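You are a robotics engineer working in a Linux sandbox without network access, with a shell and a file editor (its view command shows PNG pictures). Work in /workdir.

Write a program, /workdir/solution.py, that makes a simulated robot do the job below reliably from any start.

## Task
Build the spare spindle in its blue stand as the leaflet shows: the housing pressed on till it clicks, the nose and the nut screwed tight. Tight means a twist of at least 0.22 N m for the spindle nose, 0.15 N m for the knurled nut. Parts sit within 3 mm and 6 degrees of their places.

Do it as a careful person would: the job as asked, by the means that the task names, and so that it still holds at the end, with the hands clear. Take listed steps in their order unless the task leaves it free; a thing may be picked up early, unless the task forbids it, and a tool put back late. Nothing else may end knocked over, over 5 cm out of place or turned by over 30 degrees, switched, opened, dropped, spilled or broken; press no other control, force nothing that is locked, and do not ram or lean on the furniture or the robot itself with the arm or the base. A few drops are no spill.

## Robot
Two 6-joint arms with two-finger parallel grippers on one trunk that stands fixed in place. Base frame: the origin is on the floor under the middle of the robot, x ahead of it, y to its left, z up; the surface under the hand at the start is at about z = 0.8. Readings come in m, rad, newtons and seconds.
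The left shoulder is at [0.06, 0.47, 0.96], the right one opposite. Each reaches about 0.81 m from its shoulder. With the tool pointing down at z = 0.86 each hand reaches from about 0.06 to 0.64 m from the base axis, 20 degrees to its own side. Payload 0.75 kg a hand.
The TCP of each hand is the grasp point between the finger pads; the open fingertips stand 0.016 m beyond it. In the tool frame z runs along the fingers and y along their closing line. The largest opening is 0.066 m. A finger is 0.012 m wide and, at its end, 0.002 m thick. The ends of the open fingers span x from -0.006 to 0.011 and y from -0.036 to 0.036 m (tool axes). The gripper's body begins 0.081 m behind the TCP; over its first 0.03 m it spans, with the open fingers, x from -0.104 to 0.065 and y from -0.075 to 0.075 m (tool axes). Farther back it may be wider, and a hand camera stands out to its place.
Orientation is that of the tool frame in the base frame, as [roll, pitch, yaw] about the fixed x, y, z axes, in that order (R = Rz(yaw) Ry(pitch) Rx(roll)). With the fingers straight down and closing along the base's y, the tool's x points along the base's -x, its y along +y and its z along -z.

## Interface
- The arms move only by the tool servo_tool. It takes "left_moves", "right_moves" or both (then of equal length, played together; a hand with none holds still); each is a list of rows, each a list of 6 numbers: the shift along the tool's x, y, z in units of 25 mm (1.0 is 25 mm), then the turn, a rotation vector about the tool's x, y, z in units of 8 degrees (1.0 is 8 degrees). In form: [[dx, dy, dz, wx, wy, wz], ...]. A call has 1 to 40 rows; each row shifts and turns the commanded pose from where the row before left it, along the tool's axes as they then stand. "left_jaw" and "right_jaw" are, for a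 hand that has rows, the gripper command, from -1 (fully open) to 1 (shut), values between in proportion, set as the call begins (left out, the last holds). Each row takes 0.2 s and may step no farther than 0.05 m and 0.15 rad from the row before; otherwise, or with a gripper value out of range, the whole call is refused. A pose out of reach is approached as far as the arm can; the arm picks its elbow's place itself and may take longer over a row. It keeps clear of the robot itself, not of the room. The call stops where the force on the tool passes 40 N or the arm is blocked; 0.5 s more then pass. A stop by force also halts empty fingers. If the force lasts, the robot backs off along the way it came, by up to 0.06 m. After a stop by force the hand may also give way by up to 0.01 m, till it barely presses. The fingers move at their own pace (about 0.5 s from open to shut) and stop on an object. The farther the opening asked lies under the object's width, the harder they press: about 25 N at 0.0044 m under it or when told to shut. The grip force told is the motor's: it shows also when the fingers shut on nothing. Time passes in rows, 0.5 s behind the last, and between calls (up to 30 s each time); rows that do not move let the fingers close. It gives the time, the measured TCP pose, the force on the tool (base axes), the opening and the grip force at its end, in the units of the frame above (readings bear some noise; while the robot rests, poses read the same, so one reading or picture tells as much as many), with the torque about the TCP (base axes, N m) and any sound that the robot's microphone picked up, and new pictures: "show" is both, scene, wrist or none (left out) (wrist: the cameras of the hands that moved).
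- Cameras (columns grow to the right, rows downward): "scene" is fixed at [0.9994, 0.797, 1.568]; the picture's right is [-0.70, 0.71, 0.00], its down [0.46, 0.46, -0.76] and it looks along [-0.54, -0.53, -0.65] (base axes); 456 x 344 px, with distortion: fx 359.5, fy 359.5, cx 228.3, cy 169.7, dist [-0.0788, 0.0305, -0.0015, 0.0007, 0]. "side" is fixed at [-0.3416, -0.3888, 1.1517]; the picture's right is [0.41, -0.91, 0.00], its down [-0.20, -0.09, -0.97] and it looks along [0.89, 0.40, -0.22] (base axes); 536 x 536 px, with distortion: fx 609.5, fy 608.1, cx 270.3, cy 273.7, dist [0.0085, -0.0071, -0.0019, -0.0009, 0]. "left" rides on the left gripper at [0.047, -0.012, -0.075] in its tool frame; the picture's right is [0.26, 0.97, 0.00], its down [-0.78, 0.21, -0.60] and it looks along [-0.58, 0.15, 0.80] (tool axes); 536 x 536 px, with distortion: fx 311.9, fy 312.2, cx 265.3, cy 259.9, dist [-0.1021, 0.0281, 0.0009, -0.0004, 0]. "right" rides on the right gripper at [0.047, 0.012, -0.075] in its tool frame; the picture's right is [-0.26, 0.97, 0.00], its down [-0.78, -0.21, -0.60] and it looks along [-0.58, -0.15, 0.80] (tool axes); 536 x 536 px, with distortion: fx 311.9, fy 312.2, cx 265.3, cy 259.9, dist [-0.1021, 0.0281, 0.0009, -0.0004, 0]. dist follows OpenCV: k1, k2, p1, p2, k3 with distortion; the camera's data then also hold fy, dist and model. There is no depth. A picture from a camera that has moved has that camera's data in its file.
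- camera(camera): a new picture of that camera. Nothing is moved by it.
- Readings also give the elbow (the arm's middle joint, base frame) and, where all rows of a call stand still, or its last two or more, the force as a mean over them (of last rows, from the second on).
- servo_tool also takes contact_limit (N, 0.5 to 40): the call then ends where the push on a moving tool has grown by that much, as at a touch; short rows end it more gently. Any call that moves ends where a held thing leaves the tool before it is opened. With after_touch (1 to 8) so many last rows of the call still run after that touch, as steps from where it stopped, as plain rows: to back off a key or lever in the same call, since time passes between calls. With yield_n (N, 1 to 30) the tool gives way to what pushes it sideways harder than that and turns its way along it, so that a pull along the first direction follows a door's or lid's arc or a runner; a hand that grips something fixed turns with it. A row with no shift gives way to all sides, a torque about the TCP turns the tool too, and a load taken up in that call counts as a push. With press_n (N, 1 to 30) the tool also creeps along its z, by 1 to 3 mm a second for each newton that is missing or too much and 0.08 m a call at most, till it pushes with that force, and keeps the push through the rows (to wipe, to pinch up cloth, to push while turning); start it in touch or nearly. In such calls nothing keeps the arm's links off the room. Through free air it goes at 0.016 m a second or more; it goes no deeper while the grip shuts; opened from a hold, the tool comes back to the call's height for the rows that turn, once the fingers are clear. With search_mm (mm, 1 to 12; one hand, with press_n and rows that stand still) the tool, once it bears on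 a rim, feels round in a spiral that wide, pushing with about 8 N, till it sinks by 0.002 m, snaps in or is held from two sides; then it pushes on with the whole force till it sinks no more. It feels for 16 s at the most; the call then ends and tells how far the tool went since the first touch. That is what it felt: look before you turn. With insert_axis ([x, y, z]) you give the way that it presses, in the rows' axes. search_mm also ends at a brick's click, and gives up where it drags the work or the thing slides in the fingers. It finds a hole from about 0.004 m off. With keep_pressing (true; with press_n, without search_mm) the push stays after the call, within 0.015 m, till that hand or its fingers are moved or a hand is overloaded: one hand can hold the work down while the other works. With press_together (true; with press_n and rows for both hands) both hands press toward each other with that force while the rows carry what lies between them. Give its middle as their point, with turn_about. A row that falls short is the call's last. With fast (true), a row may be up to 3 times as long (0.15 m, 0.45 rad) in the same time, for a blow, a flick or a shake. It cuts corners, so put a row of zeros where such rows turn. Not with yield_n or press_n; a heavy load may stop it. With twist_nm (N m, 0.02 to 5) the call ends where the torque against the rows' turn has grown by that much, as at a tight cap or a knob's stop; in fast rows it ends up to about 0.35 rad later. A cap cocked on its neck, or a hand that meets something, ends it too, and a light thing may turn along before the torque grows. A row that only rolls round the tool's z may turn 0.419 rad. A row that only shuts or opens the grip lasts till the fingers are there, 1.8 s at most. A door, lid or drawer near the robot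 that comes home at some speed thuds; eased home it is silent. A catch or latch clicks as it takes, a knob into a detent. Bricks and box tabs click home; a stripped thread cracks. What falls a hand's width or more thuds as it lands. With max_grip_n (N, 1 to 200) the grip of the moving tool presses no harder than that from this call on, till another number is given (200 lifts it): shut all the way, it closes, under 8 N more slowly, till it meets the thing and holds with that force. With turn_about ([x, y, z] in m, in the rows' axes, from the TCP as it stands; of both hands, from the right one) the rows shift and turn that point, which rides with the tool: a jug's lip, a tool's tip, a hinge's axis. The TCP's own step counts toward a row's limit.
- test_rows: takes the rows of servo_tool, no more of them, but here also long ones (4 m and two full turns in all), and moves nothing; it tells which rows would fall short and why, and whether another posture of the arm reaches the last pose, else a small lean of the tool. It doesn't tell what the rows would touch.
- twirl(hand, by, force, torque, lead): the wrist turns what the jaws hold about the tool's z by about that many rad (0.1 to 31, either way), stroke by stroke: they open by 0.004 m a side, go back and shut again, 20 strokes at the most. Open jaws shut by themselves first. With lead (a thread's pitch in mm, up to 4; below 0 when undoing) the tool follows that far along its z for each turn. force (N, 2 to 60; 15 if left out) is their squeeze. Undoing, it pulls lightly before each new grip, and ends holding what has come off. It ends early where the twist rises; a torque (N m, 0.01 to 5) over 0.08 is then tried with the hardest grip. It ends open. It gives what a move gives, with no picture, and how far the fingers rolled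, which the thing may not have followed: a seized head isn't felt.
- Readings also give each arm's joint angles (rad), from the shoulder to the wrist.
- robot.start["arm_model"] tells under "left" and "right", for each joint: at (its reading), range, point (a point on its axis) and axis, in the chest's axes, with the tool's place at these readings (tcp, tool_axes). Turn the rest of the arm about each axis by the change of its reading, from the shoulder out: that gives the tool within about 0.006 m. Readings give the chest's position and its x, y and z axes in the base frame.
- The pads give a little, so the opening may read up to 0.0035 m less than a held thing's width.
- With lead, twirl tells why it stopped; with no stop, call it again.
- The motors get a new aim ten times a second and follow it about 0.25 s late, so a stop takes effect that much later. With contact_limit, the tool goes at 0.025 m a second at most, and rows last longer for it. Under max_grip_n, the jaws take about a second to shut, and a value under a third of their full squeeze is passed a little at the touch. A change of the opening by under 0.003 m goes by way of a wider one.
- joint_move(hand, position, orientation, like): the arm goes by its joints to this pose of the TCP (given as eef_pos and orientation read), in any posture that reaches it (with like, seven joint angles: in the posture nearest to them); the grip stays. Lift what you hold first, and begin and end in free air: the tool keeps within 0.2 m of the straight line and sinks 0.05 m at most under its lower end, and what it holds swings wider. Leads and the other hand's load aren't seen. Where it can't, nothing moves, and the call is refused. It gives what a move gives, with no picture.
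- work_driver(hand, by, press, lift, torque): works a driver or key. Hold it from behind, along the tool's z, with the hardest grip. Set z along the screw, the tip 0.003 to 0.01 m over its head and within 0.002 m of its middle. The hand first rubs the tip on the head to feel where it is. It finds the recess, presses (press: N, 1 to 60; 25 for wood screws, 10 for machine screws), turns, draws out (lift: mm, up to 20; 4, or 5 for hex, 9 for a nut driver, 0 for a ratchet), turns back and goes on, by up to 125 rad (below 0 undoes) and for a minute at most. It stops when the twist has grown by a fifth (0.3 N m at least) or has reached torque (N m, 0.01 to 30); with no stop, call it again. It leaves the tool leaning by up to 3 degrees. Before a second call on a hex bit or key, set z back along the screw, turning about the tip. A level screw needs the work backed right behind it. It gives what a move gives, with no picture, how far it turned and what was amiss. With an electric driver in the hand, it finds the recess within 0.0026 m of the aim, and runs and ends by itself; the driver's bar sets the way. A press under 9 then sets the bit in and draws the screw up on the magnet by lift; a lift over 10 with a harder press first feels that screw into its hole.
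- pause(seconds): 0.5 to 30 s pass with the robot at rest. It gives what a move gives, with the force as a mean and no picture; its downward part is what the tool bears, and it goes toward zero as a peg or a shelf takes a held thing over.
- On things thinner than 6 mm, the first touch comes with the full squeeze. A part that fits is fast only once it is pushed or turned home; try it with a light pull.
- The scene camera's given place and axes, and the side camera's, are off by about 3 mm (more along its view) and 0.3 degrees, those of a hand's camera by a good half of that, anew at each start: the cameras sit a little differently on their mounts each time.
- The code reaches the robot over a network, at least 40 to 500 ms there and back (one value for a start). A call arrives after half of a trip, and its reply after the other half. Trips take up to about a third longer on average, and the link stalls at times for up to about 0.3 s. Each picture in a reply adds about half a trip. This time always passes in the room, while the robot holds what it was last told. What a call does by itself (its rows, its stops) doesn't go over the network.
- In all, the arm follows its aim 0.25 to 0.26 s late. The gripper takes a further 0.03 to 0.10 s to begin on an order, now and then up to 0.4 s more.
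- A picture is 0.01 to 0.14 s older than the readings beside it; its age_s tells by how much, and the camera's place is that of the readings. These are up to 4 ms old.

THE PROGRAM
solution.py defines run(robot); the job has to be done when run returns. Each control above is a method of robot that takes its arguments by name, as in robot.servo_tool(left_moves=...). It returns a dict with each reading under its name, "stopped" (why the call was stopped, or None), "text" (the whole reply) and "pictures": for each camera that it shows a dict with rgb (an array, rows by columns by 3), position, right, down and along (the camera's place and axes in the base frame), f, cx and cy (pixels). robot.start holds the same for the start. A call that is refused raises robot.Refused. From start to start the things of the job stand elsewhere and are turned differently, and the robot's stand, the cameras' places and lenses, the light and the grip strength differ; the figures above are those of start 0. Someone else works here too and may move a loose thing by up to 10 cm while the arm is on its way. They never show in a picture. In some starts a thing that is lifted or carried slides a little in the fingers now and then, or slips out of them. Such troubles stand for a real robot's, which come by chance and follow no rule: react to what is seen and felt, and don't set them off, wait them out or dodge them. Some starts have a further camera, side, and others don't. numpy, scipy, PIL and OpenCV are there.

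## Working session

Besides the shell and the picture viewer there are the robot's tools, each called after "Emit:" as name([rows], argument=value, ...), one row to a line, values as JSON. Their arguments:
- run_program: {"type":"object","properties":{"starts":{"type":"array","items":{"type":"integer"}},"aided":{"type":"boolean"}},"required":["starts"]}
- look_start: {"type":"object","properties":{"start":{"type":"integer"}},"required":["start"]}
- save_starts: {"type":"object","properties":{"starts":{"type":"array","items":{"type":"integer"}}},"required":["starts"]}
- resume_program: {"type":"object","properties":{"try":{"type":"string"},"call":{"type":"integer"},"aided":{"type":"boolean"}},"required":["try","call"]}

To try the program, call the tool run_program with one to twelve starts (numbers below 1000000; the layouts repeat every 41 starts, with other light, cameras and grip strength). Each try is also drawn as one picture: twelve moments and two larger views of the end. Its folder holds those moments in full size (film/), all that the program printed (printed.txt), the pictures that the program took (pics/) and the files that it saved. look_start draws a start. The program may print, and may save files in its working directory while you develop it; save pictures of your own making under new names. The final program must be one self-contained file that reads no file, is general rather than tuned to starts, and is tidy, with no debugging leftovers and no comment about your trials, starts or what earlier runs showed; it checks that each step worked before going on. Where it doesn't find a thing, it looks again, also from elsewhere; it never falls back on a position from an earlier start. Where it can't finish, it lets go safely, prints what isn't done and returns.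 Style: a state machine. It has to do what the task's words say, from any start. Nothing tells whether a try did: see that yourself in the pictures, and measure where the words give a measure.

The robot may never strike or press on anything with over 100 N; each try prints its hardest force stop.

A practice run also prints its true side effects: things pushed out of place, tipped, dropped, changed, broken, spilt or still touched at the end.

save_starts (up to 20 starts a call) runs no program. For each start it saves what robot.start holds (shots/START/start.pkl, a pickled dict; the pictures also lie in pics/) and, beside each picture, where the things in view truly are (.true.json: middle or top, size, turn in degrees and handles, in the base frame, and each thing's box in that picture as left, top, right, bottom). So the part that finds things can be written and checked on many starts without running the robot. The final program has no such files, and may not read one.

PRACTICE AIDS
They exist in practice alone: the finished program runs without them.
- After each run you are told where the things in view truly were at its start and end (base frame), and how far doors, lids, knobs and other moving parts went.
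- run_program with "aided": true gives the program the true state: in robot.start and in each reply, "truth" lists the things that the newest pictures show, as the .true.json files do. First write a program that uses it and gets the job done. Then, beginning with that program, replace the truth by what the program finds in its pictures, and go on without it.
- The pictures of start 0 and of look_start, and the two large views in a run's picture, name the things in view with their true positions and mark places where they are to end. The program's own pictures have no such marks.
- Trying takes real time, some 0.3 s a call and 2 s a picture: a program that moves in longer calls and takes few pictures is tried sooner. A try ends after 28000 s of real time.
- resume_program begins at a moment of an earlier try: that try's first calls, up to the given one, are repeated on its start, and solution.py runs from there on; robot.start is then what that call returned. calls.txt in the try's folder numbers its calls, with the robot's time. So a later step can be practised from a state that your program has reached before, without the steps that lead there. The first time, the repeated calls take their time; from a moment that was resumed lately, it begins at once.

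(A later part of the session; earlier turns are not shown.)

```bash
cd /workdir; cat src/10_geometry.py src/65_finding.py src/66_spotting.py
```

```text
"""Builds the spare spindle in its blue stand, in the order of the leaflet.

All places are kept in the frame of the kit board: the origin is on the mat under the middle of the stand, z is up.
The hand cameras fit wire models to the edges in their pictures. That finds the parts, and it also corrects each
arm's readings, which are off by some degrees.
"""
import collections
import enum
import functools
import itertools
import re

import cv2
import numpy as np
from scipy.sparse.csgraph import dijkstra
from scipy.spatial import ConvexHull
from scipy.spatial.distance import cdist
from scipy.spatial.transform import Rotation

MM = 1e-3
DEG = np.pi / 180
UP = np.array([0.0, 0.0, 1.0])


def note(*words):
    pass


# ---------------------------------------------------------------- geometry

def unit(v):
    return v / (np.linalg.norm(v, axis=-1, keepdims=True) + 1e-15)


def cross(a, b):
    return a[..., [1, 2, 0]] * b[..., [2, 0, 1]] - a[..., [2, 0, 1]] * b[..., [1, 2, 0]]


def angle_between(a, b):
    return np.arccos(np.clip(unit(a) @ unit(b), -1, 1))


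def wrapped(angle):
    return (angle + np.pi) % (2 * np.pi) - np.pi


def about_y(a):
    c, s = np.cos(a), np.sin(a)
    return np.array([[c, 0, s], [0, 1, 0], [-s, 0, c]])


def about_z(a):
    c, s = np.cos(a), np.sin(a)
    return np.array([[c, -s, 0], [s, c, 0], [0, 0, 1]])


def rotation(vector):
    return cv2.Rodrigues(np.asarray(vector, float))[0]


def rotation_vector(matrix):
    return Rotation.from_matrix(matrix).as_rotvec()


def swing(a, b):
    """The least rotation that takes direction a to direction b."""
    axis = cross(a, b)
    if np.linalg.norm(axis) < 1e-9:
        axis = cross(a, np.array([0.6, 0.48, 0.64]))
    return rotation(unit(axis) * angle_between(a, b))


def frame(turn=None, place=(0, 0, 0)):
    pose = np.eye(4)
    if turn is not None:
        pose[:3, :3] = turn
    pose[:3, 3] = place
    return pose


def inverse(pose):
    return frame(pose[:3, :3].T, -pose[:3, 3] @ pose[:3, :3])


def apply(pose, points):
    return points @ pose[:3, :3].T + pose[:3, 3]


def shifted(pose, by):
    return frame(pose[:3, :3], pose[:3, 3] + by)


def backed_off(pose, by):
    return pose @ frame(None, -UP * by)


def moved(pose, twist):
    """The pose shifted by twist[:3] and turned by twist[3:] about its own origin."""
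    return frame(rotation(twist[3:]) @ pose[:3, :3], pose[:3, 3] + twist[:3])


def twist_between(start, end):
    return np.concatenate([end[:3, 3] - start[:3, 3], rotation_vector(end[:3, :3] @ start[:3, :3].T)])


def turned_about(pose, point, turn):
    return frame(turn @ pose[:3, :3], turn @ (pose[:3, 3] - point) + point)


def circle(count, phase=0.0):
    a = phase + np.arange(count) * 2 * np.pi / count
    return np.stack([np.cos(a), np.sin(a), 0 * a], 1)


def spread(place, turn):
    """Covariance of a pose from the deviations of its place and of its turn (one number or three each)."""
    return np.diag(np.concatenate([np.broadcast_to(place, 3), np.broadcast_to(turn, 3)]) ** 2)
# ---------------------------------------------------------------- finding the board

def blueness(colours):
    red, blue = colours[..., 0], colours[..., 2]
    return np.clip((blue - red) / (blue + red + 40), -0.05, 0.35)


def board_pattern(x, y, stand_x, stand_y):
    """How blue the bench should look where a line of sight meets the mat's level and the stand's top."""
    on_stand = np.minimum(np.maximum(abs(x), abs(y)), np.maximum(abs(stand_x), abs(stand_y))) < 0.055
    return ((abs(x - 0.005) < 0.127) & (abs(y) < 0.277)) + 1.5 * on_stand


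def find_board(views):
    """The board's origin in the frame of the views, to a few centimetres."""
    step = 0.01
    x, y = np.meshgrid(np.arange(0.05, 0.95, step), np.arange(-0.75, 0.75, step), indexing="ij")
    points = np.stack([x, y, np.full_like(x, MAT_LEVEL)], -1)
    x, y = np.meshgrid(np.arange(-18, 19) * step, np.arange(-33, 34) * step, indexing="ij")
    pattern, score = board_pattern(x, y, x, y), 0
    for view in views:
        seen = view.shows(points).astype(float)
        blue = seen * blueness(view.colours(view.project(points)))
        n, p, pp, b, pb = (cv2.filter2D(image, -1, pattern ** power, borderType=cv2.BORDER_CONSTANT)
                           for image, power in ((seen, 0), (seen, 1), (seen, 2), (blue, 0), (blue, 1)))
        score = score + (pb - p * b / (n + 1)) / np.sqrt(pp - p * p / (n + 1) + 20)
    return points[np.unravel_index(score.argmax(), score.shape)]


def evolve(score, doubt, dice, rounds, count):
    """Draws twists, and narrows the draw round by round to those that score best. Gives its last mean and covariance."""
    mean = np.zeros(6)
    for _ in range(rounds):
        twists = dice.multivariate_normal(mean, doubt, count)
        best = twists[np.argsort(score(twists))[-count // 8:]] - mean
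        mean, doubt = mean + best.mean(0), 0.75 * best.T @ best / len(best) + 0.25 * doubt
    return mean, doubt


def match_board(view, dice):
    """Moves a camera that is much in doubt to where the board's outlines fall best on the steps in blue that it sees."""
    blue, free, doubt = blueness(view.smooth), (view.mask == 0).astype(np.float32), 2 * view.doubt
    for blur in (40, 10):
        around = cv2.blur(blue * free, (3 * blur,) * 2) / (cv2.blur(free, (3 * blur,) * 2) + 1e-6)
        contrast = (np.clip(cv2.blur(blue, (4, 4)) - around, -0.05, 0.05) * free).ravel().astype(float)
        drawn = dice.choice(contrast.size, 3000, p=contrast ** 2 / (contrast @ contrast))
        rays = view.rays(np.column_stack(np.unravel_index(drawn, blue.shape)[::-1])).astype(np.float32)

        def score(twists):
            x, y, z = Rotation.from_rotvec(twists[:, 3:]).as_matrix().astype(np.float32).transpose(1, 0, 2) @ rays.T
            eye_x, eye_y, eye_z = (view.eye + twists[:, :3]).astype(np.float32).T[..., None]
            reaches = [(level - eye_z) / np.minimum(z, -1e-3) for level in (0, STAND_TOP)]
            pattern = board_pattern(*(at + reach * way for reach in reaches for at, way in ((eye_x, x), (eye_y, y))))
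            return pattern @ (np.sign(contrast[drawn]) - np.sign(contrast[drawn]).mean())

        view.pose, doubt = moved(view.pose, evolve(score, doubt, dice, 14, 200)[0]), spread(8 * MM, 1.5 * DEG)
# ---------------------------------------------------------------- finding the parts

def ramp(value, low, high):
    return np.clip((value - low) / (high - low), 0, 1)


class Colours:
    """Where a view shows each of the parts' colours, apart from the things that are known."""

    def __init__(self, view, known, label):
        self.view, self.edges = view, view.edge_maps(1.2)
        coarse = np.stack(np.meshgrid(*(np.arange(2, size, 4) for size in view.size)), -1)
        x, y, _ = view.on_level(coarse, TABLE).T.reshape(3, *coarse.shape[:2])
        self.open = cv2.resize((x > TABLE_EDGE).astype(np.float32), view.size) * (view.mask == 0) * self.beside(known)
        self.unlabelled = self.beside([label])
        samples = view.smooth[2::4, 2::4].reshape(-1, 3)
        on_mat = (over_board(x, y, -8 * MM) & (self.open[2::4, 2::4] > 0)).ravel()
        mat = np.median(samples[on_mat], 0) if on_mat.sum() > 100 else np.median(samples, 0) * 0.75 * MAT_COLOUR
        r, g, b = np.moveaxis((view.smooth + 4) / mat * MAT_COLOUR, -1, 0).astype(np.float32)
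        light = (r + g + b) / 3
        self.maps = {"red": ramp(1 - np.maximum(g, b) / r, 0.14, 0.3) * ramp((g - b) / (abs(r - b) + 0.01), 0.35, 0.2),
                     "yellow": ramp(1 - b / g, 0.33, 0.5) * ramp(g / r, 0.62, 0.72),
                     "blue": ramp(1 - r / b, 0.34, 0.48) * ramp(light, 0.25, 0.4),
                     "dark": ramp(light, 0.88, 0.62) * ramp(abs(b - r) / (light + 0.4), 0.17, 0.11)}

    def beside(self, things):
        view, free = self.view, np.ones(self.view.mask.shape, np.uint8)
        for points in [apply(thing.pose, thing.shape.cloud) for thing in things]:
            points = points[(points - view.eye) @ view.pose[:3, 2] > 0.02]
            if len(points):
                cv2.fillConvexPoly(free, cv2.convexHull(np.round(view.project(points)).astype(np.int32)), 0)
        return cv2.erode(free, np.ones((5, 5), np.uint8))

    def at(self, pixels, colour):
        """How open the picture is at these pixels, and how much of the colour it shows there."""
        whole = np.round(pixels).astype(int)
        x, y = np.moveaxis(np.clip(whole, 0, self.view.size - 1), -1, 0)
        weight = self.open[y, x] * (x == whole[..., 0]) * (y == whole[..., 1])
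        if colour == "yellow":
            weight = weight * self.unlabelled[y, x]
        return weight, weight * self.maps[colour][y, x]

    def likeness(self, part, pose, shifts):
        """How well colours and edges match the part at each shift from a pose, and how much of it is in sight."""
        view, shape, back = self.view, part.shape, inverse(pose)
        middle, eye = apply(pose, shape.middle), apply(back, view.eye)
        sight = swing(UP, unit(middle - view.eye))
        grid = np.mgrid[-1.15:1.15:22j, -1.15:1.15:22j].reshape(2, -1).T
        points = middle + grid[np.hypot(*grid.T) < 1.2] * shape.reach @ sight[:, :2].T
        met = np.nan_to_num(shape.crossings(apply(back, 2 * points - view.eye), eye))
        painted = (met.max(1) > 0) & np.isin(met.argmax(1), part.painted)
        moves = (view.project(middle + shifts) - view.project(middle))[:, None]
        weight, colour = self.at(view.project(points) + moves, part.colour)
        both, seen = colour @ painted, weight @ painted
        overlap = both / (seen + colour.sum(1) - both + 2)
        rim, tangents, _ = view.outline(Thing(part.name, shape, pose), (), 3.5)
        pixels, normals, _ = view.across(apply(pose, rim), tangents @ pose[:3, :3].T)
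        edges = view.edge_score(self.edges, pixels + moves, normals).sum(1) / (len(rim) + 10)
        return overlap + 2 * edges, (seen / (painted.sum() + 2)) ** 2 / (middle - view.eye) .dot(middle - view.eye)


def seeds(palettes, part):
    """Places where the views agree on a patch of the part's colour and about its size."""
    step = 3 * MM
    x, y = np.meshgrid(np.arange(TABLE_EDGE, 0.23, step), np.arange(-0.42, 0.38, step), indexing="ij")
    points = np.stack([x, y, np.where(over_board(x, y, 0), 0, TABLE) + part.paint_level], -1)
    weight = colour = 0
    for palette in palettes:
        offsets = points - palette.view.eye
        near = (offsets @ palette.view.pose[:3, 2] > 0.02) / (offsets ** 2).sum(-1) ** 2
        more_weight, more_colour = palette.at(palette.view.project(points), part.colour)
        weight, colour = weight + near * more_weight, colour + near * more_colour
    share, size = colour / (weight + 10), part.shape.radius / step
    patch = cv2.GaussianBlur(share, (0, 0), 0.7 * size) - cv2.GaussianBlur(share, (0, 0), 1.3 * size)
    peaks = (patch == cv2.dilate(patch, np.ones((int(size) * 2 + 1,) * 2))) & (patch > max(0.012, 0.3 * patch.max() * (part.colour == "dark")))
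    return points[peaks][np.argsort(-patch[peaks])[:4]]


def stances(part, place):
    """The ways that a part can rest near a place: its pose, the shifts from it, and how unlikely each of those is."""
    shape = part.shape
    span = max(9 * MM, shape.radius * (1 if part.name == "motor housing" else 0.5))
    shifts = np.mgrid[-span:span:11j, -span:span:11j, 0:1].reshape(3, -1).T
    rims = np.vstack([circle(40) * r + UP * z for r, z in shape.start]) - shape.middle
    on_edge = over_board(*place[:2], 2 * shape.radius) and not over_board(*place[:2], -shape.radius)
    ways = [(0, 0), *[(180, 0)] * (part.name not in TWO_FACED), *((90, h) for h in range(0, 360, 30)),
            *itertools.product((12, 18, 26, 35, 45) * bool(on_edge), range(0, 360, 45))]
    for tilt, heading in ways:
        turn = about_z(heading * DEG) @ about_y(tilt * DEG)
        x, y, z = np.moveaxis(rims @ turn.T + (place * (1, 1, 0) + shifts)[:, None], -1, 0)
        by_board, by_table = np.where(over_board(x, y, 0), -z, -1).max(1), TABLE - z.min(1)
        if tilt % 90:
            inner = place + shifts - turn[:, 2] * shape.radius / np.sin(tilt * DEG) * 1.5
            fits = (abs(by_board - by_table) < 3 * MM) & over_board(inner[:, 0], inner[:, 1], 0)
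        else:
            fits = (by_board < by_table) | over_board(*(place + shifts).T[:2], 2 * MM)
        if fits.any():
            pose = frame(turn, place * (1, 1, 0) + UP * np.maximum(by_board, by_table)[fits].mean() - turn @ shape.middle)
            heights = np.maximum(by_board, by_table)[fits]
            yield pose, shifts[fits] + UP * (heights - heights.mean())[:, None], 0.04 * (tilt > 0) + 0.06 * (tilt > 90)


def rate(palettes, part, pose, shifts):
    scores, weights = np.array([palette.likeness(part, pose, shifts) for palette in palettes]).transpose(1, 0, 2)
    return (scores * weights).sum(0) / (weights.sum(0) + 1.5)


def recognise(cell, palettes, part, place):
    """The best pose of a part near a place, with its score."""
    around = place + np.vstack([circle(8) * part.shape.radius * 0.8, UP * 0])
    sights = [(palette.view.shows(around) * palette.at(palette.view.project(around), part.colour)[0]).mean() ** 2
              / np.linalg.norm(palette.view.eye - place) for palette in palettes]
    palettes = [palettes[k] for k in np.argsort(sights)[::-1][:3] if sights[k] > 0.3]
    if not palettes:
        return 0, None
    rough = []
    for pose, shifts, unlikely in stances(part, place):
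        scores = rate(palettes, part, pose, shifts)
        rough.append((scores.max() - unlikely, shifted(pose, shifts[scores.argmax()]), unlikely))
    rough.sort(key=lambda option: -option[0])
    views, best = [palette.view for palette in palettes], (0, None)
    for score, pose, unlikely in rough[:4]:
        if score > max(0.4, 0.7 * rough[0][0]):
            trial = Thing(part.name, part.shape, pose, resting_doubt(pose, 2 * MM, 8 * DEG))
            hiders = [BOARD] + cell.fixtures[3:] + [other for other in cell.known_parts() if other is not part]
            fit(views, [trial], [hiders] * len(views), (2.5, 1.8, 1.2, 0.8))
            best = max(best, (rate(palettes, part, trial.pose, np.zeros((1, 3)))[0] - unlikely, trial.pose), key=lambda b: b[0])
    return best


def resting_doubt(pose, place, turn):
    """What can be in doubt about a part at rest: the bench sets its height and its tilt, unless it leans."""
    if 0.1 < abs(pose[2, 2]) < 0.995:
        return spread(place, turn)
    return spread([place, place, 0.4 * MM], [0.3 * DEG, 0.3 * DEG, turn])


def in_holder(cell, views, part):
    """The part's pose if the views show it standing in its block."""
    best = (0.5, None)
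    for pose in part.holders:
        trial = Thing(part.name, part.shape, pose, spread([MM, MM, 0.4 * MM], 0.5 * DEG))
        counts, shares = np.array(list(fit(views, [trial], [cell.fixtures[3:]] * len(views), (2, 1.3, 0.9)).values())).T
        best = max(best, (counts @ shares / (counts.sum() + 10), trial.pose), key=lambda option: option[0])
    note("holder", part.name, best[0])
    return best[1]


def spot(cell, views, parts, least=0.8):
    """Finds the parts anew in the views. Those that are not found are left without a pose."""
    for view in views:
        view.doubt = None
    for part in parts:
        part.pose = in_holder(cell, views, part) if views else None
        part.sure = part.pose is not None
    for dark in (False, True):
        group = [part for part in parts if part.pose is None and (part.colour == "dark") == dark]
        if not group or not views:
            continue
        palettes = [Colours(view, cell.fixtures[3:] + cell.known_parts(), cell.fixtures[2]) for view in views]
        found = [(*recognise(cell, palettes, part, place), part) for part in group for place in seeds(palettes, part)]
        for score, pose, part in sorted(found, key=lambda option: -option[0]):
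            if score > least and part.pose is None:
                middle, radius = apply(pose, part.shape.middle), part.shape.radius
                if all(np.linalg.norm(middle - other.middle) > 0.7 * (radius + other.shape.radius)
                       for other in cell.known_parts()):
                    part.pose, part.sure = pose, score > 1.55 and pose[2, 2] > 0.995
                    note("spotted", part.name, round(score, 2), part.middle * 1e3, part.axis)


def shift_onto_edges(views, thing, doubt, hiders, dice):
    """Moves a thing, within that doubt, to where its edges fall best on those in the pictures."""
    terms = []
    for view, hidden in zip(views, hiders):
        points, tangents, _ = view.outline(thing, hidden, 4.0)
        if len(points):
            points = apply(thing.pose, points)
            normals = view.across(points, tangents @ thing.pose[:3, :3].T)[1]
            terms.append((view, view.edge_maps(2.5), points - thing.middle, normals))

    def score(twists):
        turns = Rotation.from_rotvec(twists[:, 3:]).as_matrix().transpose(0, 2, 1)
        return sum(view.edge_score(maps, view.project(points @ turns + thing.middle + twists[:, None, :3]), normals).sum(1)
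                   for view, maps, points, normals in terms)

    if terms:
        twist = evolve(score, doubt, dice, 10, 300)[0]
        thing.pose = shifted(turned_about(thing.pose, thing.middle, rotation(twist[3:])), twist[:3])
```

```bash
cd /workdir; ls; wc -l src/*; cat build.py; cat solution.py | head -30; ls dev | head -100
```

```text
build.py
ckpt
dev
pics
runs
shots
solution.py
src
start0
v
   117 src/10_geometry.py
   195 src/20_shapes.py
   115 src/30_kit.py
   169 src/40_vision.py
   320 src/50_arm.py
   271 src/60_cell.py
    56 src/65_finding.py
   188 src/66_spotting.py
   117 src/68_looking.py
   295 src/70_skills.py
   164 src/80_threads.py
   275 src/90_job.py
  2282 total
import glob,sys,re
src='\n\n'.join(open(f).read() for f in sorted(glob.glob('/workdir/src/[0-9]*.py')))
open('/workdir/dev/spindle.py','w').write(src)
clean=re.sub(r'(?m)^ +note\(.*\n','',src.replace('def note(*words):\n    pass\n\n\n',''))
compile(clean,'x','exec'); assert 'note(' not in clean
open('/workdir/dev/clean.py','w').write(clean)
if sys.argv[1:]==['final']: open('/workdir/solution.py','w').write(clean)
if sys.argv[1:]==['dev']: open('/workdir/solution.py','w').write("import sys; sys.path.insert(0,'/workdir/dev')\nfrom full import run\n")
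print(len(clean.splitlines()),'lines')
import sys; sys.path.insert(0,'/workdir/dev')
from full import run
__pycache__
ba.py
ba2.py
calls.py
clean.py
devtools.py
dry.py
e1.py
e2.py
e3.py
e4.py
e_feel.py
ed.py
exp_all.py
exp_cover.py
exp_screw.py
exp_survey.py
finger.pkl
finger.py
full.py
kin.py
logw.py
mask_left.npy
mask_right.npy
mock.py
mont.py
n.sh
plot.py
poses007.pkl
poses007b.pkl
rect.py
replay.py
show.py
spindle.py
st.sh
stops.py
t1.py
t10.py
t11.py
t12.py
t13.py
t14.py
t15.py
t16.py
t17.py
t18.py
t19.py
t2.py
t20.py
t21.py
t22.py
t23.py
t24.py
t25.py
t26.py
t27.py
t28.py
t29.py
t3.py
t30.py
t31.py
t32.py
t33.py
t34.py
t35.py
t36.py
t37.py
t37b.py
t38.py
t39.py
t4.py
t40.py
t41.py
t42.py
t43.py
t44.py
t45.py
t46.py
t47.py
t48.py
t49.py
t5.py
t50.py
t51.py
t52.py
t53.py
t54.py
t55.py
t56.py
t57.py
t58.py
t59.py
t6.py
t60.py
t61.py
t62.py
t63.py
t64.py
t65.py
t66.py
```

```bash
cd /workdir; cat src/10_geometry.py src/20_shapes.py src/30_kit.py
```

```text
"""Builds the spare spindle in its blue stand, in the order of the leaflet.

All places are kept in the frame of the kit board: the origin is on the mat under the middle of the stand, z is up.
The hand cameras fit wire models to the edges in their pictures. That finds the parts, and it also corrects each
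arm's readings, which are off by some degrees.
"""
import collections
import enum
import functools
import itertools
import re

import cv2
import numpy as np
from scipy.sparse.csgraph import dijkstra
from scipy.spatial import ConvexHull
from scipy.spatial.distance import cdist
from scipy.spatial.transform import Rotation

MM = 1e-3
DEG = np.pi / 180
UP = np.array([0.0, 0.0, 1.0])


def note(*words):
    pass


# ---------------------------------------------------------------- geometry

def unit(v):
    return v / (np.linalg.norm(v, axis=-1, keepdims=True) + 1e-15)


def cross(a, b):
    return a[..., [1, 2, 0]] * b[..., [2, 0, 1]] - a[..., [2, 0, 1]] * b[..., [1, 2, 0]]


def angle_between(a, b):
    return np.arccos(np.clip(unit(a) @ unit(b), -1, 1))


def wrapped(angle):
    return (angle + np.pi) % (2 * np.pi) - np.pi


def about_y(a):
    c, s = np.cos(a), np.sin(a)
    return np.array([[c, 0, s], [0, 1, 0], [-s, 0, c]])


def about_z(a):
    c, s = np.cos(a), np.sin(a)
    return np.array([[c, -s, 0], [s, c, 0], [0, 0, 1]])


def rotation(vector):
    return cv2.Rodrigues(np.asarray(vector, float))[0]


def rotation_vector(matrix):
    return Rotation.from_matrix(matrix).as_rotvec()


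def swing(a, b):
    """The least rotation that takes direction a to direction b."""
    axis = cross(a, b)
    if np.linalg.norm(axis) < 1e-9:
        axis = cross(a, np.array([0.6, 0.48, 0.64]))
    return rotation(unit(axis) * angle_between(a, b))


def frame(turn=None, place=(0, 0, 0)):
    pose = np.eye(4)
    if turn is not None:
        pose[:3, :3] = turn
    pose[:3, 3] = place
    return pose


def inverse(pose):
    return frame(pose[:3, :3].T, -pose[:3, 3] @ pose[:3, :3])


def apply(pose, points):
    return points @ pose[:3, :3].T + pose[:3, 3]


def shifted(pose, by):
    return frame(pose[:3, :3], pose[:3, 3] + by)


def backed_off(pose, by):
    return pose @ frame(None, -UP * by)


def moved(pose, twist):
    """The pose shifted by twist[:3] and turned by twist[3:] about its own origin."""
    return frame(rotation(twist[3:]) @ pose[:3, :3], pose[:3, 3] + twist[:3])


def twist_between(start, end):
    return np.concatenate([end[:3, 3] - start[:3, 3], rotation_vector(end[:3, :3] @ start[:3, :3].T)])


def turned_about(pose, point, turn):
    return frame(turn @ pose[:3, :3], turn @ (pose[:3, 3] - point) + point)


def circle(count, phase=0.0):
    a = phase + np.arange(count) * 2 * np.pi / count
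    return np.stack([np.cos(a), np.sin(a), 0 * a], 1)


def spread(place, turn):
    """Covariance of a pose from the deviations of its place and of its turn (one number or three each)."""
    return np.diag(np.concatenate([np.broadcast_to(place, 3), np.broadcast_to(turn, 3)]) ** 2)
# ---------------------------------------------------------------- shapes
# A shape gives its edges as seen from an eye (points, tangents, outward normals, labels), tells which points it hides
# from that eye, and has a cloud of surface points for clearance checks. Sizes are given in mm.

class Lathe:
    """A turned body. The profile of (radius, height) runs outward along the bottom and up the outer wall."""

    def __init__(self, profile, faint=()):
        self.start = np.array([p[:2] for p in profile], float) * MM
        self.end = np.roll(self.start, -1, 0)
        along = unit(self.end - self.start)
        self.normal = np.stack([along[:, 1], -along[:, 0]], 1)
        self.corner_normal = unit(self.normal + np.roll(self.normal, 1, 0))
        self.rims = [i for i, (r, _) in enumerate(self.start) if r > 0 and i not in faint]
        self.walls = [i for i in range(len(profile))
                      if self.normal[i, 0] > 0.2 and self.end[i, 1] - self.start[i, 1] > 1.4 * MM]
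        self.radius, self.height = self.start.max(0)
        self.middle = UP * (self.height + self.start[:, 1].min()) / 2
        self.reach = np.hypot(self.radius, self.height - self.middle[2])
        levels = np.linspace(self.start[:, 1].min(), self.height, int(self.height / (5 * MM)) + 2)
        radii = [self.radius_at(z) for z in levels]
        self.cloud = np.vstack([circle(int(r / MM) + 6) * r + UP * z for r, z in zip(radii, levels)])

    def radius_at(self, z):
        (r0, z0), (r1, z1) = self.start.T, self.end.T
        spans = (z0 - 1e-9 <= z) & (z <= z1 + 1e-9) & (z1 > z0)
        return np.max((r0 + (r1 - r0) * (z - z0) / np.where(spans, z1 - z0, 1))[spans], initial=0)

    def edges(self, eye, step):
        found = []
        distance, bearing = np.hypot(eye[0], eye[1]), np.arctan2(eye[1], eye[0])
        for i in self.rims:
            r, z = self.start[i]
            out = circle(max(12, int(2 * np.pi * r / step)), bearing)
            normal = out * self.corner_normal[i, 0] + UP * self.corner_normal[i, 1]
            found.append((out * r + UP * z, cross(UP, out), normal, np.full(len(out), i)))
        for i in self.walls:
            (r, z), (nr, nz), run = self.start[i], self.normal[i], self.end[i] - self.start[i]
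            grazing = (r - nz / nr * (eye[2] - z)) / max(distance, 1e-9)
            if abs(grazing) < 1:
                count = max(1, int(np.linalg.norm(run) / step))
                line = self.start[i] + (np.arange(count)[:, None] + 0.5) / count * run
                for side in (-1, 1):
                    out = np.repeat(circle(1, bearing + side * np.arccos(grazing)), count, 0)
                    found.append((line[:, :1] * out + line[:, 1:] * UP, nr * UP - nz * out, nr * out + nz * UP,
                                  np.full(count, 100 + i)))
        return [np.concatenate(column) for column in zip(*found)]

    def crossings(self, points, eye):
        """For each point and face, how far along the way to the eye the face is met (nan where it is not)."""
        ray = eye - points
        a, b, c = [(u[:, :2] * v[:, :2]).sum(1)[:, None] for u, v in ((ray, ray), (points, ray), (points, points))]
        z, dz = points[:, 2:], ray[:, 2:]
        (r0, z0), (r1, z1) = self.start.T, self.end.T
        with np.errstate(all="ignore"):
            t = (z0 - z) / dz
            rr = a * t * t + 2 * b * t + c
            best = np.where((z0 == z1) & ((rr - r0 * r0) * (rr - r1 * r1) <= 0) & (t > 0) & (t < 1), t, np.nan)
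            slope = (r1 - r0) / (z1 - z0)
            u, v = r0 + slope * (z - z0), slope * dz
            a, b = a - v * v, b - u * v
            root = np.sqrt(b * b - a * (c - u * u))
            for t in ((root - b) / a, (-root - b) / a):
                at = z + t * dz
                best = np.fmax(best, np.where((t > 0) & (t < 1) & ((at - z0) * (at - z1) <= 0), t, np.nan))
        return best

    def hides(self, points, eye):
        return np.isfinite(self.crossings(points, eye)).any(1)


class Hull:
    """A convex body around some points."""

    def __init__(self, corners):
        self.corners = np.array(corners, float) * MM
        planes = np.unique(ConvexHull(self.corners).equations.round(7), axis=0)
        self.normals, self.offsets = planes[:, :3], planes[:, 3]
        self.middle = (self.corners.min(0) + self.corners.max(0)) / 2
        self.reach = np.linalg.norm(self.corners - self.middle, axis=1).max()
        bevels = [way for way in itertools.product((-1.0, 0, 1), repeat=3) if np.count_nonzero(way) > 1]
        self.ways = np.vstack([self.normals, unit(np.array(bevels))]).T
        self.extents = (self.corners @ self.ways).max(0)

    def wires(self):
        """Points along the edges and across the faces."""
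        pairs = {tuple(sorted(pair)) for face in ConvexHull(self.corners).simplices
                 for pair in itertools.combinations(face, 2)}
        points = np.vstack([np.linspace(a, b, int(np.linalg.norm(b - a) / 0.012) + 2) for a, b in self.corners[list(pairs)]])
        return points[np.unique((points / 0.005).round(), axis=0, return_index=True)[1]]

    def distance(self, points):
        return (points @ self.ways - self.extents).max(-1)

    def hides(self, points, eye):
        outside, rate = points @ self.normals.T + self.offsets, (eye - points) @ self.normals.T
        with np.errstate(all="ignore"):
            t = -outside / rate
        return np.where(rate < 0, t, 0).max(1, initial=0) < np.where(rate >= 0, t, 1).min(1, initial=1)


def box(x, y, z):
    return Hull(list(itertools.product(x, y, z)))


class Block(Hull):
    """An upright block with rounded corners. Its foot lies in its own shadow and gives no edge."""

    def __init__(self, length, width, bottom, top, rounding):
        self.half = np.array([length / 2 - rounding, width / 2 - rounding, 0]) * MM
        self.bottom, self.top, self.rounding = bottom * MM, top * MM, rounding * MM
        out = circle(16, np.pi / 16)
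        rim = out * self.rounding + np.sign(out) * self.half
        super().__init__(np.vstack([rim + UP * self.bottom, rim + UP * self.top]) / MM)
        rim = self.rim(4 * MM)[0]
        self.cloud = np.vstack([rim * scale + UP * self.top for scale in (1, 0.85, 0.7, 0.55)]
                               + [rim[::2] + UP * z for z in np.arange(self.bottom, self.top, 8 * MM)])

    def rim(self, step):
        points, normals = [], []
        for quarter in range(4):
            turn = about_z(quarter * np.pi / 2)
            a, b, _ = np.abs(self.half @ turn)
            count, bend = max(2, int(2 * b / step)), int(self.rounding * np.pi / 2 / step + 0.5)
            along = np.concatenate([((np.arange(count) + 0.5) / count * 2 - 1) * b, np.full(bend, b)])
            bearing = np.concatenate([np.zeros(count), (np.arange(bend) + 0.5) / max(bend, 1) * np.pi / 2])
            out = np.stack([np.cos(bearing), np.sin(bearing), 0 * bearing], 1)
            points.append((np.stack([a + 0 * along, along, 0 * along], 1) + out * self.rounding) @ turn.T)
            normals.append(out @ turn.T)
        return np.vstack(points), np.vstack(normals)

    def edges(self, eye, step):
        rim, out = self.rim(step)
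        found = [(rim + UP * self.top, cross(UP, out), unit(out + UP), np.zeros(len(rim), int))]
        count = int((self.top - self.bottom) / step)
        levels = self.bottom + (np.arange(count)[:, None] + 0.5) / max(count, 1) * (self.top - self.bottom)
        for signs, side in itertools.product(np.sign(circle(4, np.pi / 4)), (-1, 1)):
            corner = signs * self.half
            x, y, _ = eye - corner
            out = circle(1, np.arctan2(y, x) + side * np.arccos(min(1, self.rounding / np.hypot(x, y))))
            if count > 2 and (out * signs >= 0).all():
                out = np.repeat(out, count, 0)
                found.append((corner + out * self.rounding + levels * UP, UP + 0 * out, out, np.full(count, 100)))
        return [np.concatenate(column) for column in zip(*found)]


class Stand(Block):
    """The blue block with its round pocket."""

    def __init__(self):
        super().__init__(110, 110, 0, 33, 8)
        self.pocket = Lathe([(27.75, 33), (26.6, 31.7), (26.6, 25)], faint=(2,))
        self.pocket.corner_normal[:] = (-0.7, 0.7)
        self.pocket.walls = []

    def edges(self, eye, step):
        rims = self.pocket.edges(eye, step)
        rims[3] = rims[3] + 1
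        return [np.concatenate(pair) for pair in zip(super().edges(eye, step), rims)]

    def hides(self, points, eye):
        (mouth, _), (wall, level), (_, floor) = self.pocket.start
        within = (np.hypot(points[:, 0], points[:, 1]) < mouth) & (points[:, 2] > floor)
        out = points + (eye - points) * np.maximum((level - points[:, 2:]) / (eye[2] - points[:, 2:]), 0)
        walled = (np.hypot(out[:, 0], out[:, 1]) > wall) & (points[:, 2] < level)
        return np.where(within, walled, super().hides(points, eye))


class Thing:
    """A shape at a pose. `doubt` is the covariance of that pose, or None while the pose is taken as known."""

    def __init__(self, name, shape, pose=None, doubt=None):
        self.name, self.shape, self.pose, self.doubt = name, shape, pose, doubt

    @property
    def place(self):
        return self.pose[:3, 3]

    @property
    def axis(self):
        return self.pose[:3, 2]

    @property
    def middle(self):
        return apply(self.pose, self.shape.middle)

    def hides(self, points, eye):
        sight = unit(points - eye)
        offset = self.middle - eye
        hidden = offset @ offset - (sight @ offset) ** 2 < self.shape.reach ** 2
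        if hidden.any():
            back = inverse(self.pose)
            hidden[hidden] = self.shape.hides(apply(back, points[hidden]), apply(back, eye))
        return hidden
# ---------------------------------------------------------------- the kit

MAT_LEVEL = 0.81    # over the floor, roughly
TABLE, TABLE_EDGE = -10 * MM, -168 * MM
MAT_COLOUR = np.array([0.88, 1.0, 1.14])
STAND_TOP = 33 * MM
BOARD = Thing("board", box((-125, 135), (-280, 280), (-10, -2)), frame())

PROFILES = {
    "rear cover": [(5.1, 0), (25, 0), (26, 0.9), (26, 19), (21.8, 19), (21.8, 24.8), (20.6, 26), (14.2, 26), (13.2, 24.9),
                   (13.2, 20), (5.1, 20)],
    "small bearing": [(5.3, 0), (7.2, 0), (10.9, 0), (12.7, 0), (12.7, 12), (10.9, 12), (7.2, 12), (5.3, 12)],
    "rotor": [(0, 0), (4.8, 0), (4.8, 28), (7.7, 28), (7.7, 33), (14.5, 33), (14.5, 39.3), (14.5, 71.4), (14.5, 77.7),
              (12.3, 80), (9.9, 80), (9.9, 88), (7.2, 88), (7.2, 146.3), (7.2, 154.8), (5.3, 156), (5.3, 140), (0, 140)],
    "motor housing": [(22, 0), (26.1, 0), (26.1, 10.2), (26.1, 26.2), (26.1, 65), (23.8, 65), (23.8, 73.8), (23, 75),
                      (20.3, 75), (20.3, 60), (16, 60), (16, 10), (22, 10)],
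    "cooling fan": [(8, 0), (19, 0), (19, 10), (17.4, 10), (10.6, 10), (8.3, 10)],
    "large bearing": [(8, 0), (9.7, 0), (14, 0), (15.7, 0), (15.7, 13), (14, 13), (9.7, 13), (8, 13)],
    "spindle nose": [(24.5, 0), (27.6, 0), (27.6, 18.9), (20.1, 36), (8, 36), (8, 32), (24.5, 14)],
    "dust ring": [(7.7, 0), (14.1, 0), (14.1, 9), (8.5, 9), (7.7, 7.9)],
    "brass collet": [(3.2, 0), (3.9, 0), (5.2, 9.7), (5.9, 9.7), (5.9, 18), (3.9, 18), (3.2, 17)],
    "long trimming burr": [(0, 0), (2.3, 0), (2.8, 0.8), (2.8, 28.5), (4, 28.5), (4, 31.4), (3.4, 31.4), (3.4, 50), (0, 50)],
    "knurled nut": [(7.7, 0), (12.6, 0), (12.6, 18), (10.3, 22.6), (4.5, 22.6), (4.5, 18.5), (7.7, 18.5)],
}

# name: height of the grip on the part, height of its foot when it first meets its seat, and when it is home
PLACES = {
    "rear cover": (13, 33, 25),
    "small bearing": (9.5, 51, 45),
    "rotor": (66, 57, 29),
    "motor housing": (50, 185, 45),
    "cooling fan": (6, 185, 117),
    "large bearing": (8, 185, 127),
    "spindle nose": (11, 185, 110),
    "dust ring": (5.5, 185, 146),
    "brass collet": (15, 185, 175),
    "long trimming burr": (41, 193, 175),
    "knurled nut": (11, 225, 174),
}

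# name: colour, the faces of the profile that have it (all, if none are named), and the height at which it shows best
PAINTS = {
    "rear cover": ("dark", (), 14),
    "small bearing": ("red", (1, 5), 12),
    "rotor": ("dark", (6,), 10),
    "motor housing": ("blue", (2,), 14),
    "cooling fan": ("yellow", (), 7),
    "large bearing": ("blue", (1, 5), 13),
    "spindle nose": ("dark", (), 17),
    "dust ring": ("red", (), 6),
    "brass collet": ("yellow", (), 9),
    "long trimming burr": ("dark", (), 3),
    "knurled nut": ("dark", (), 11),
}
HOLDERS = {"rotor": [(80, 225, 2)], "long trimming burr": [(90, -220, 0), (20, -220, 0)]}
GUIDES = {"rear cover": None, "small bearing": "rear cover", "rotor": "small bearing", "long trimming burr": "brass collet"}
# Further heights of the foot at which a bore meets something that fits closely.
NARROWS = {"spindle nose": (153,), "knurled nut": (206.5, 187)}
MASSES = {"rear cover": 0.07, "rotor": 0.24, "motor housing": 0.33, "spindle nose": 0.1}
TWO_FACED = ("small bearing", "cooling fan", "large bearing", "dust ring")

# What is held against a thread, the twists that are asked and aimed at, its length as an angle, and the grip on it.
Thread = collections.namedtuple("Thread", "body asked aim length squeeze")
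THREADS = {"spindle nose": Thread("motor housing", 0.22, 0.29, 1400 * DEG, 16),
           "knurled nut": Thread("rotor", 0.15, 0.24, 1520 * DEG, 200)}
THREAD_LENGTH = 4 * MM
# name: the height at which it is held, and how deep between the fingers
HOLDS = {"motor housing": (80 * MM, 8 * MM), "rotor": (165.5 * MM, 2.5 * MM)}


class Part(Thing):
    def __init__(self, name):
        super().__init__(name, Lathe(PROFILES[name]))
        self.grip, self.entry, self.seat = np.array(PLACES[name]) * MM
        self.width = 2 * self.shape.radius_at(self.grip)
        self.narrows = [self.entry, *np.array(NARROWS.get(name, ())) * MM]
        self.mass = MASSES.get(name, 0.02)
        self.colour, faces, level = PAINTS[name]
        self.painted, self.paint_level = faces or range(len(self.shape.start)), level * MM
        self.landing = self.seat + THREAD_LENGTH * (name in THREADS)
        self.holders = [frame(None, np.array(place) * MM) for place in HOLDERS.get(name, ())]
        self.sure = self.seated = False
        self.turned = 0

    @property
    def level(self):
        """The height at which its foot should stand on the spindle, as far as it has been turned."""
        thread = THREADS.get(self.name)
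        return self.landing - THREAD_LENGTH * min(1, self.turned / thread.length) if thread else self.seat


def over_board(x, y, beyond):
    return (abs(x - 5 * MM) < 130 * MM + beyond) & (abs(y) < 280 * MM + beyond)


def fixtures():
    """What is fixed to the board."""
    def at(x, y):
        return frame(None, (x * MM, y * MM, 0))
    return [Thing("board", Block(260, 560, -10, -0.5, 0.1), at(5, 0)),
            Thing("mat", Block(254, 554, -1, 0, 0.1), at(5, 0)),
            Thing("label", Block(13, 130, -1, 0.2, 0.1), at(-113, 0)),
            Thing("stand", Stand(), at(0, 0)),
            Thing("rotor block", Block(47, 47, 0, 30, 4.6), at(80, 225)),
            Thing("burr block", Block(103.5, 35, 0, 12, 4.7), at(55, -220))]


def furniture():
    """What stands around the board."""
    shelf = [(x, y, z) for x in (-120, 215) for y, z in ((-365, 365), (-365, 325), (-520, 225), (-520, 400))]
    easel = [(x, y, z) for y in (300, 770) for x, z in ((-110, -10), (10, 265), (40, 265), (130, -10))]
    return [Hull(shelf), Hull(easel), box((-175, 700), (-700, -490), (-10, 600)),
            box((170, 400), (-105, -70), (85, 135)), box((270, 400), (-125, -50), (-10, 135)),
            box((320, 650), (-300, 200), (-10, 280)), box((245, 345), (180, 600), (-10, 100)),
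            box((-900, -180), (-900, 900), (-100, 25))]
```

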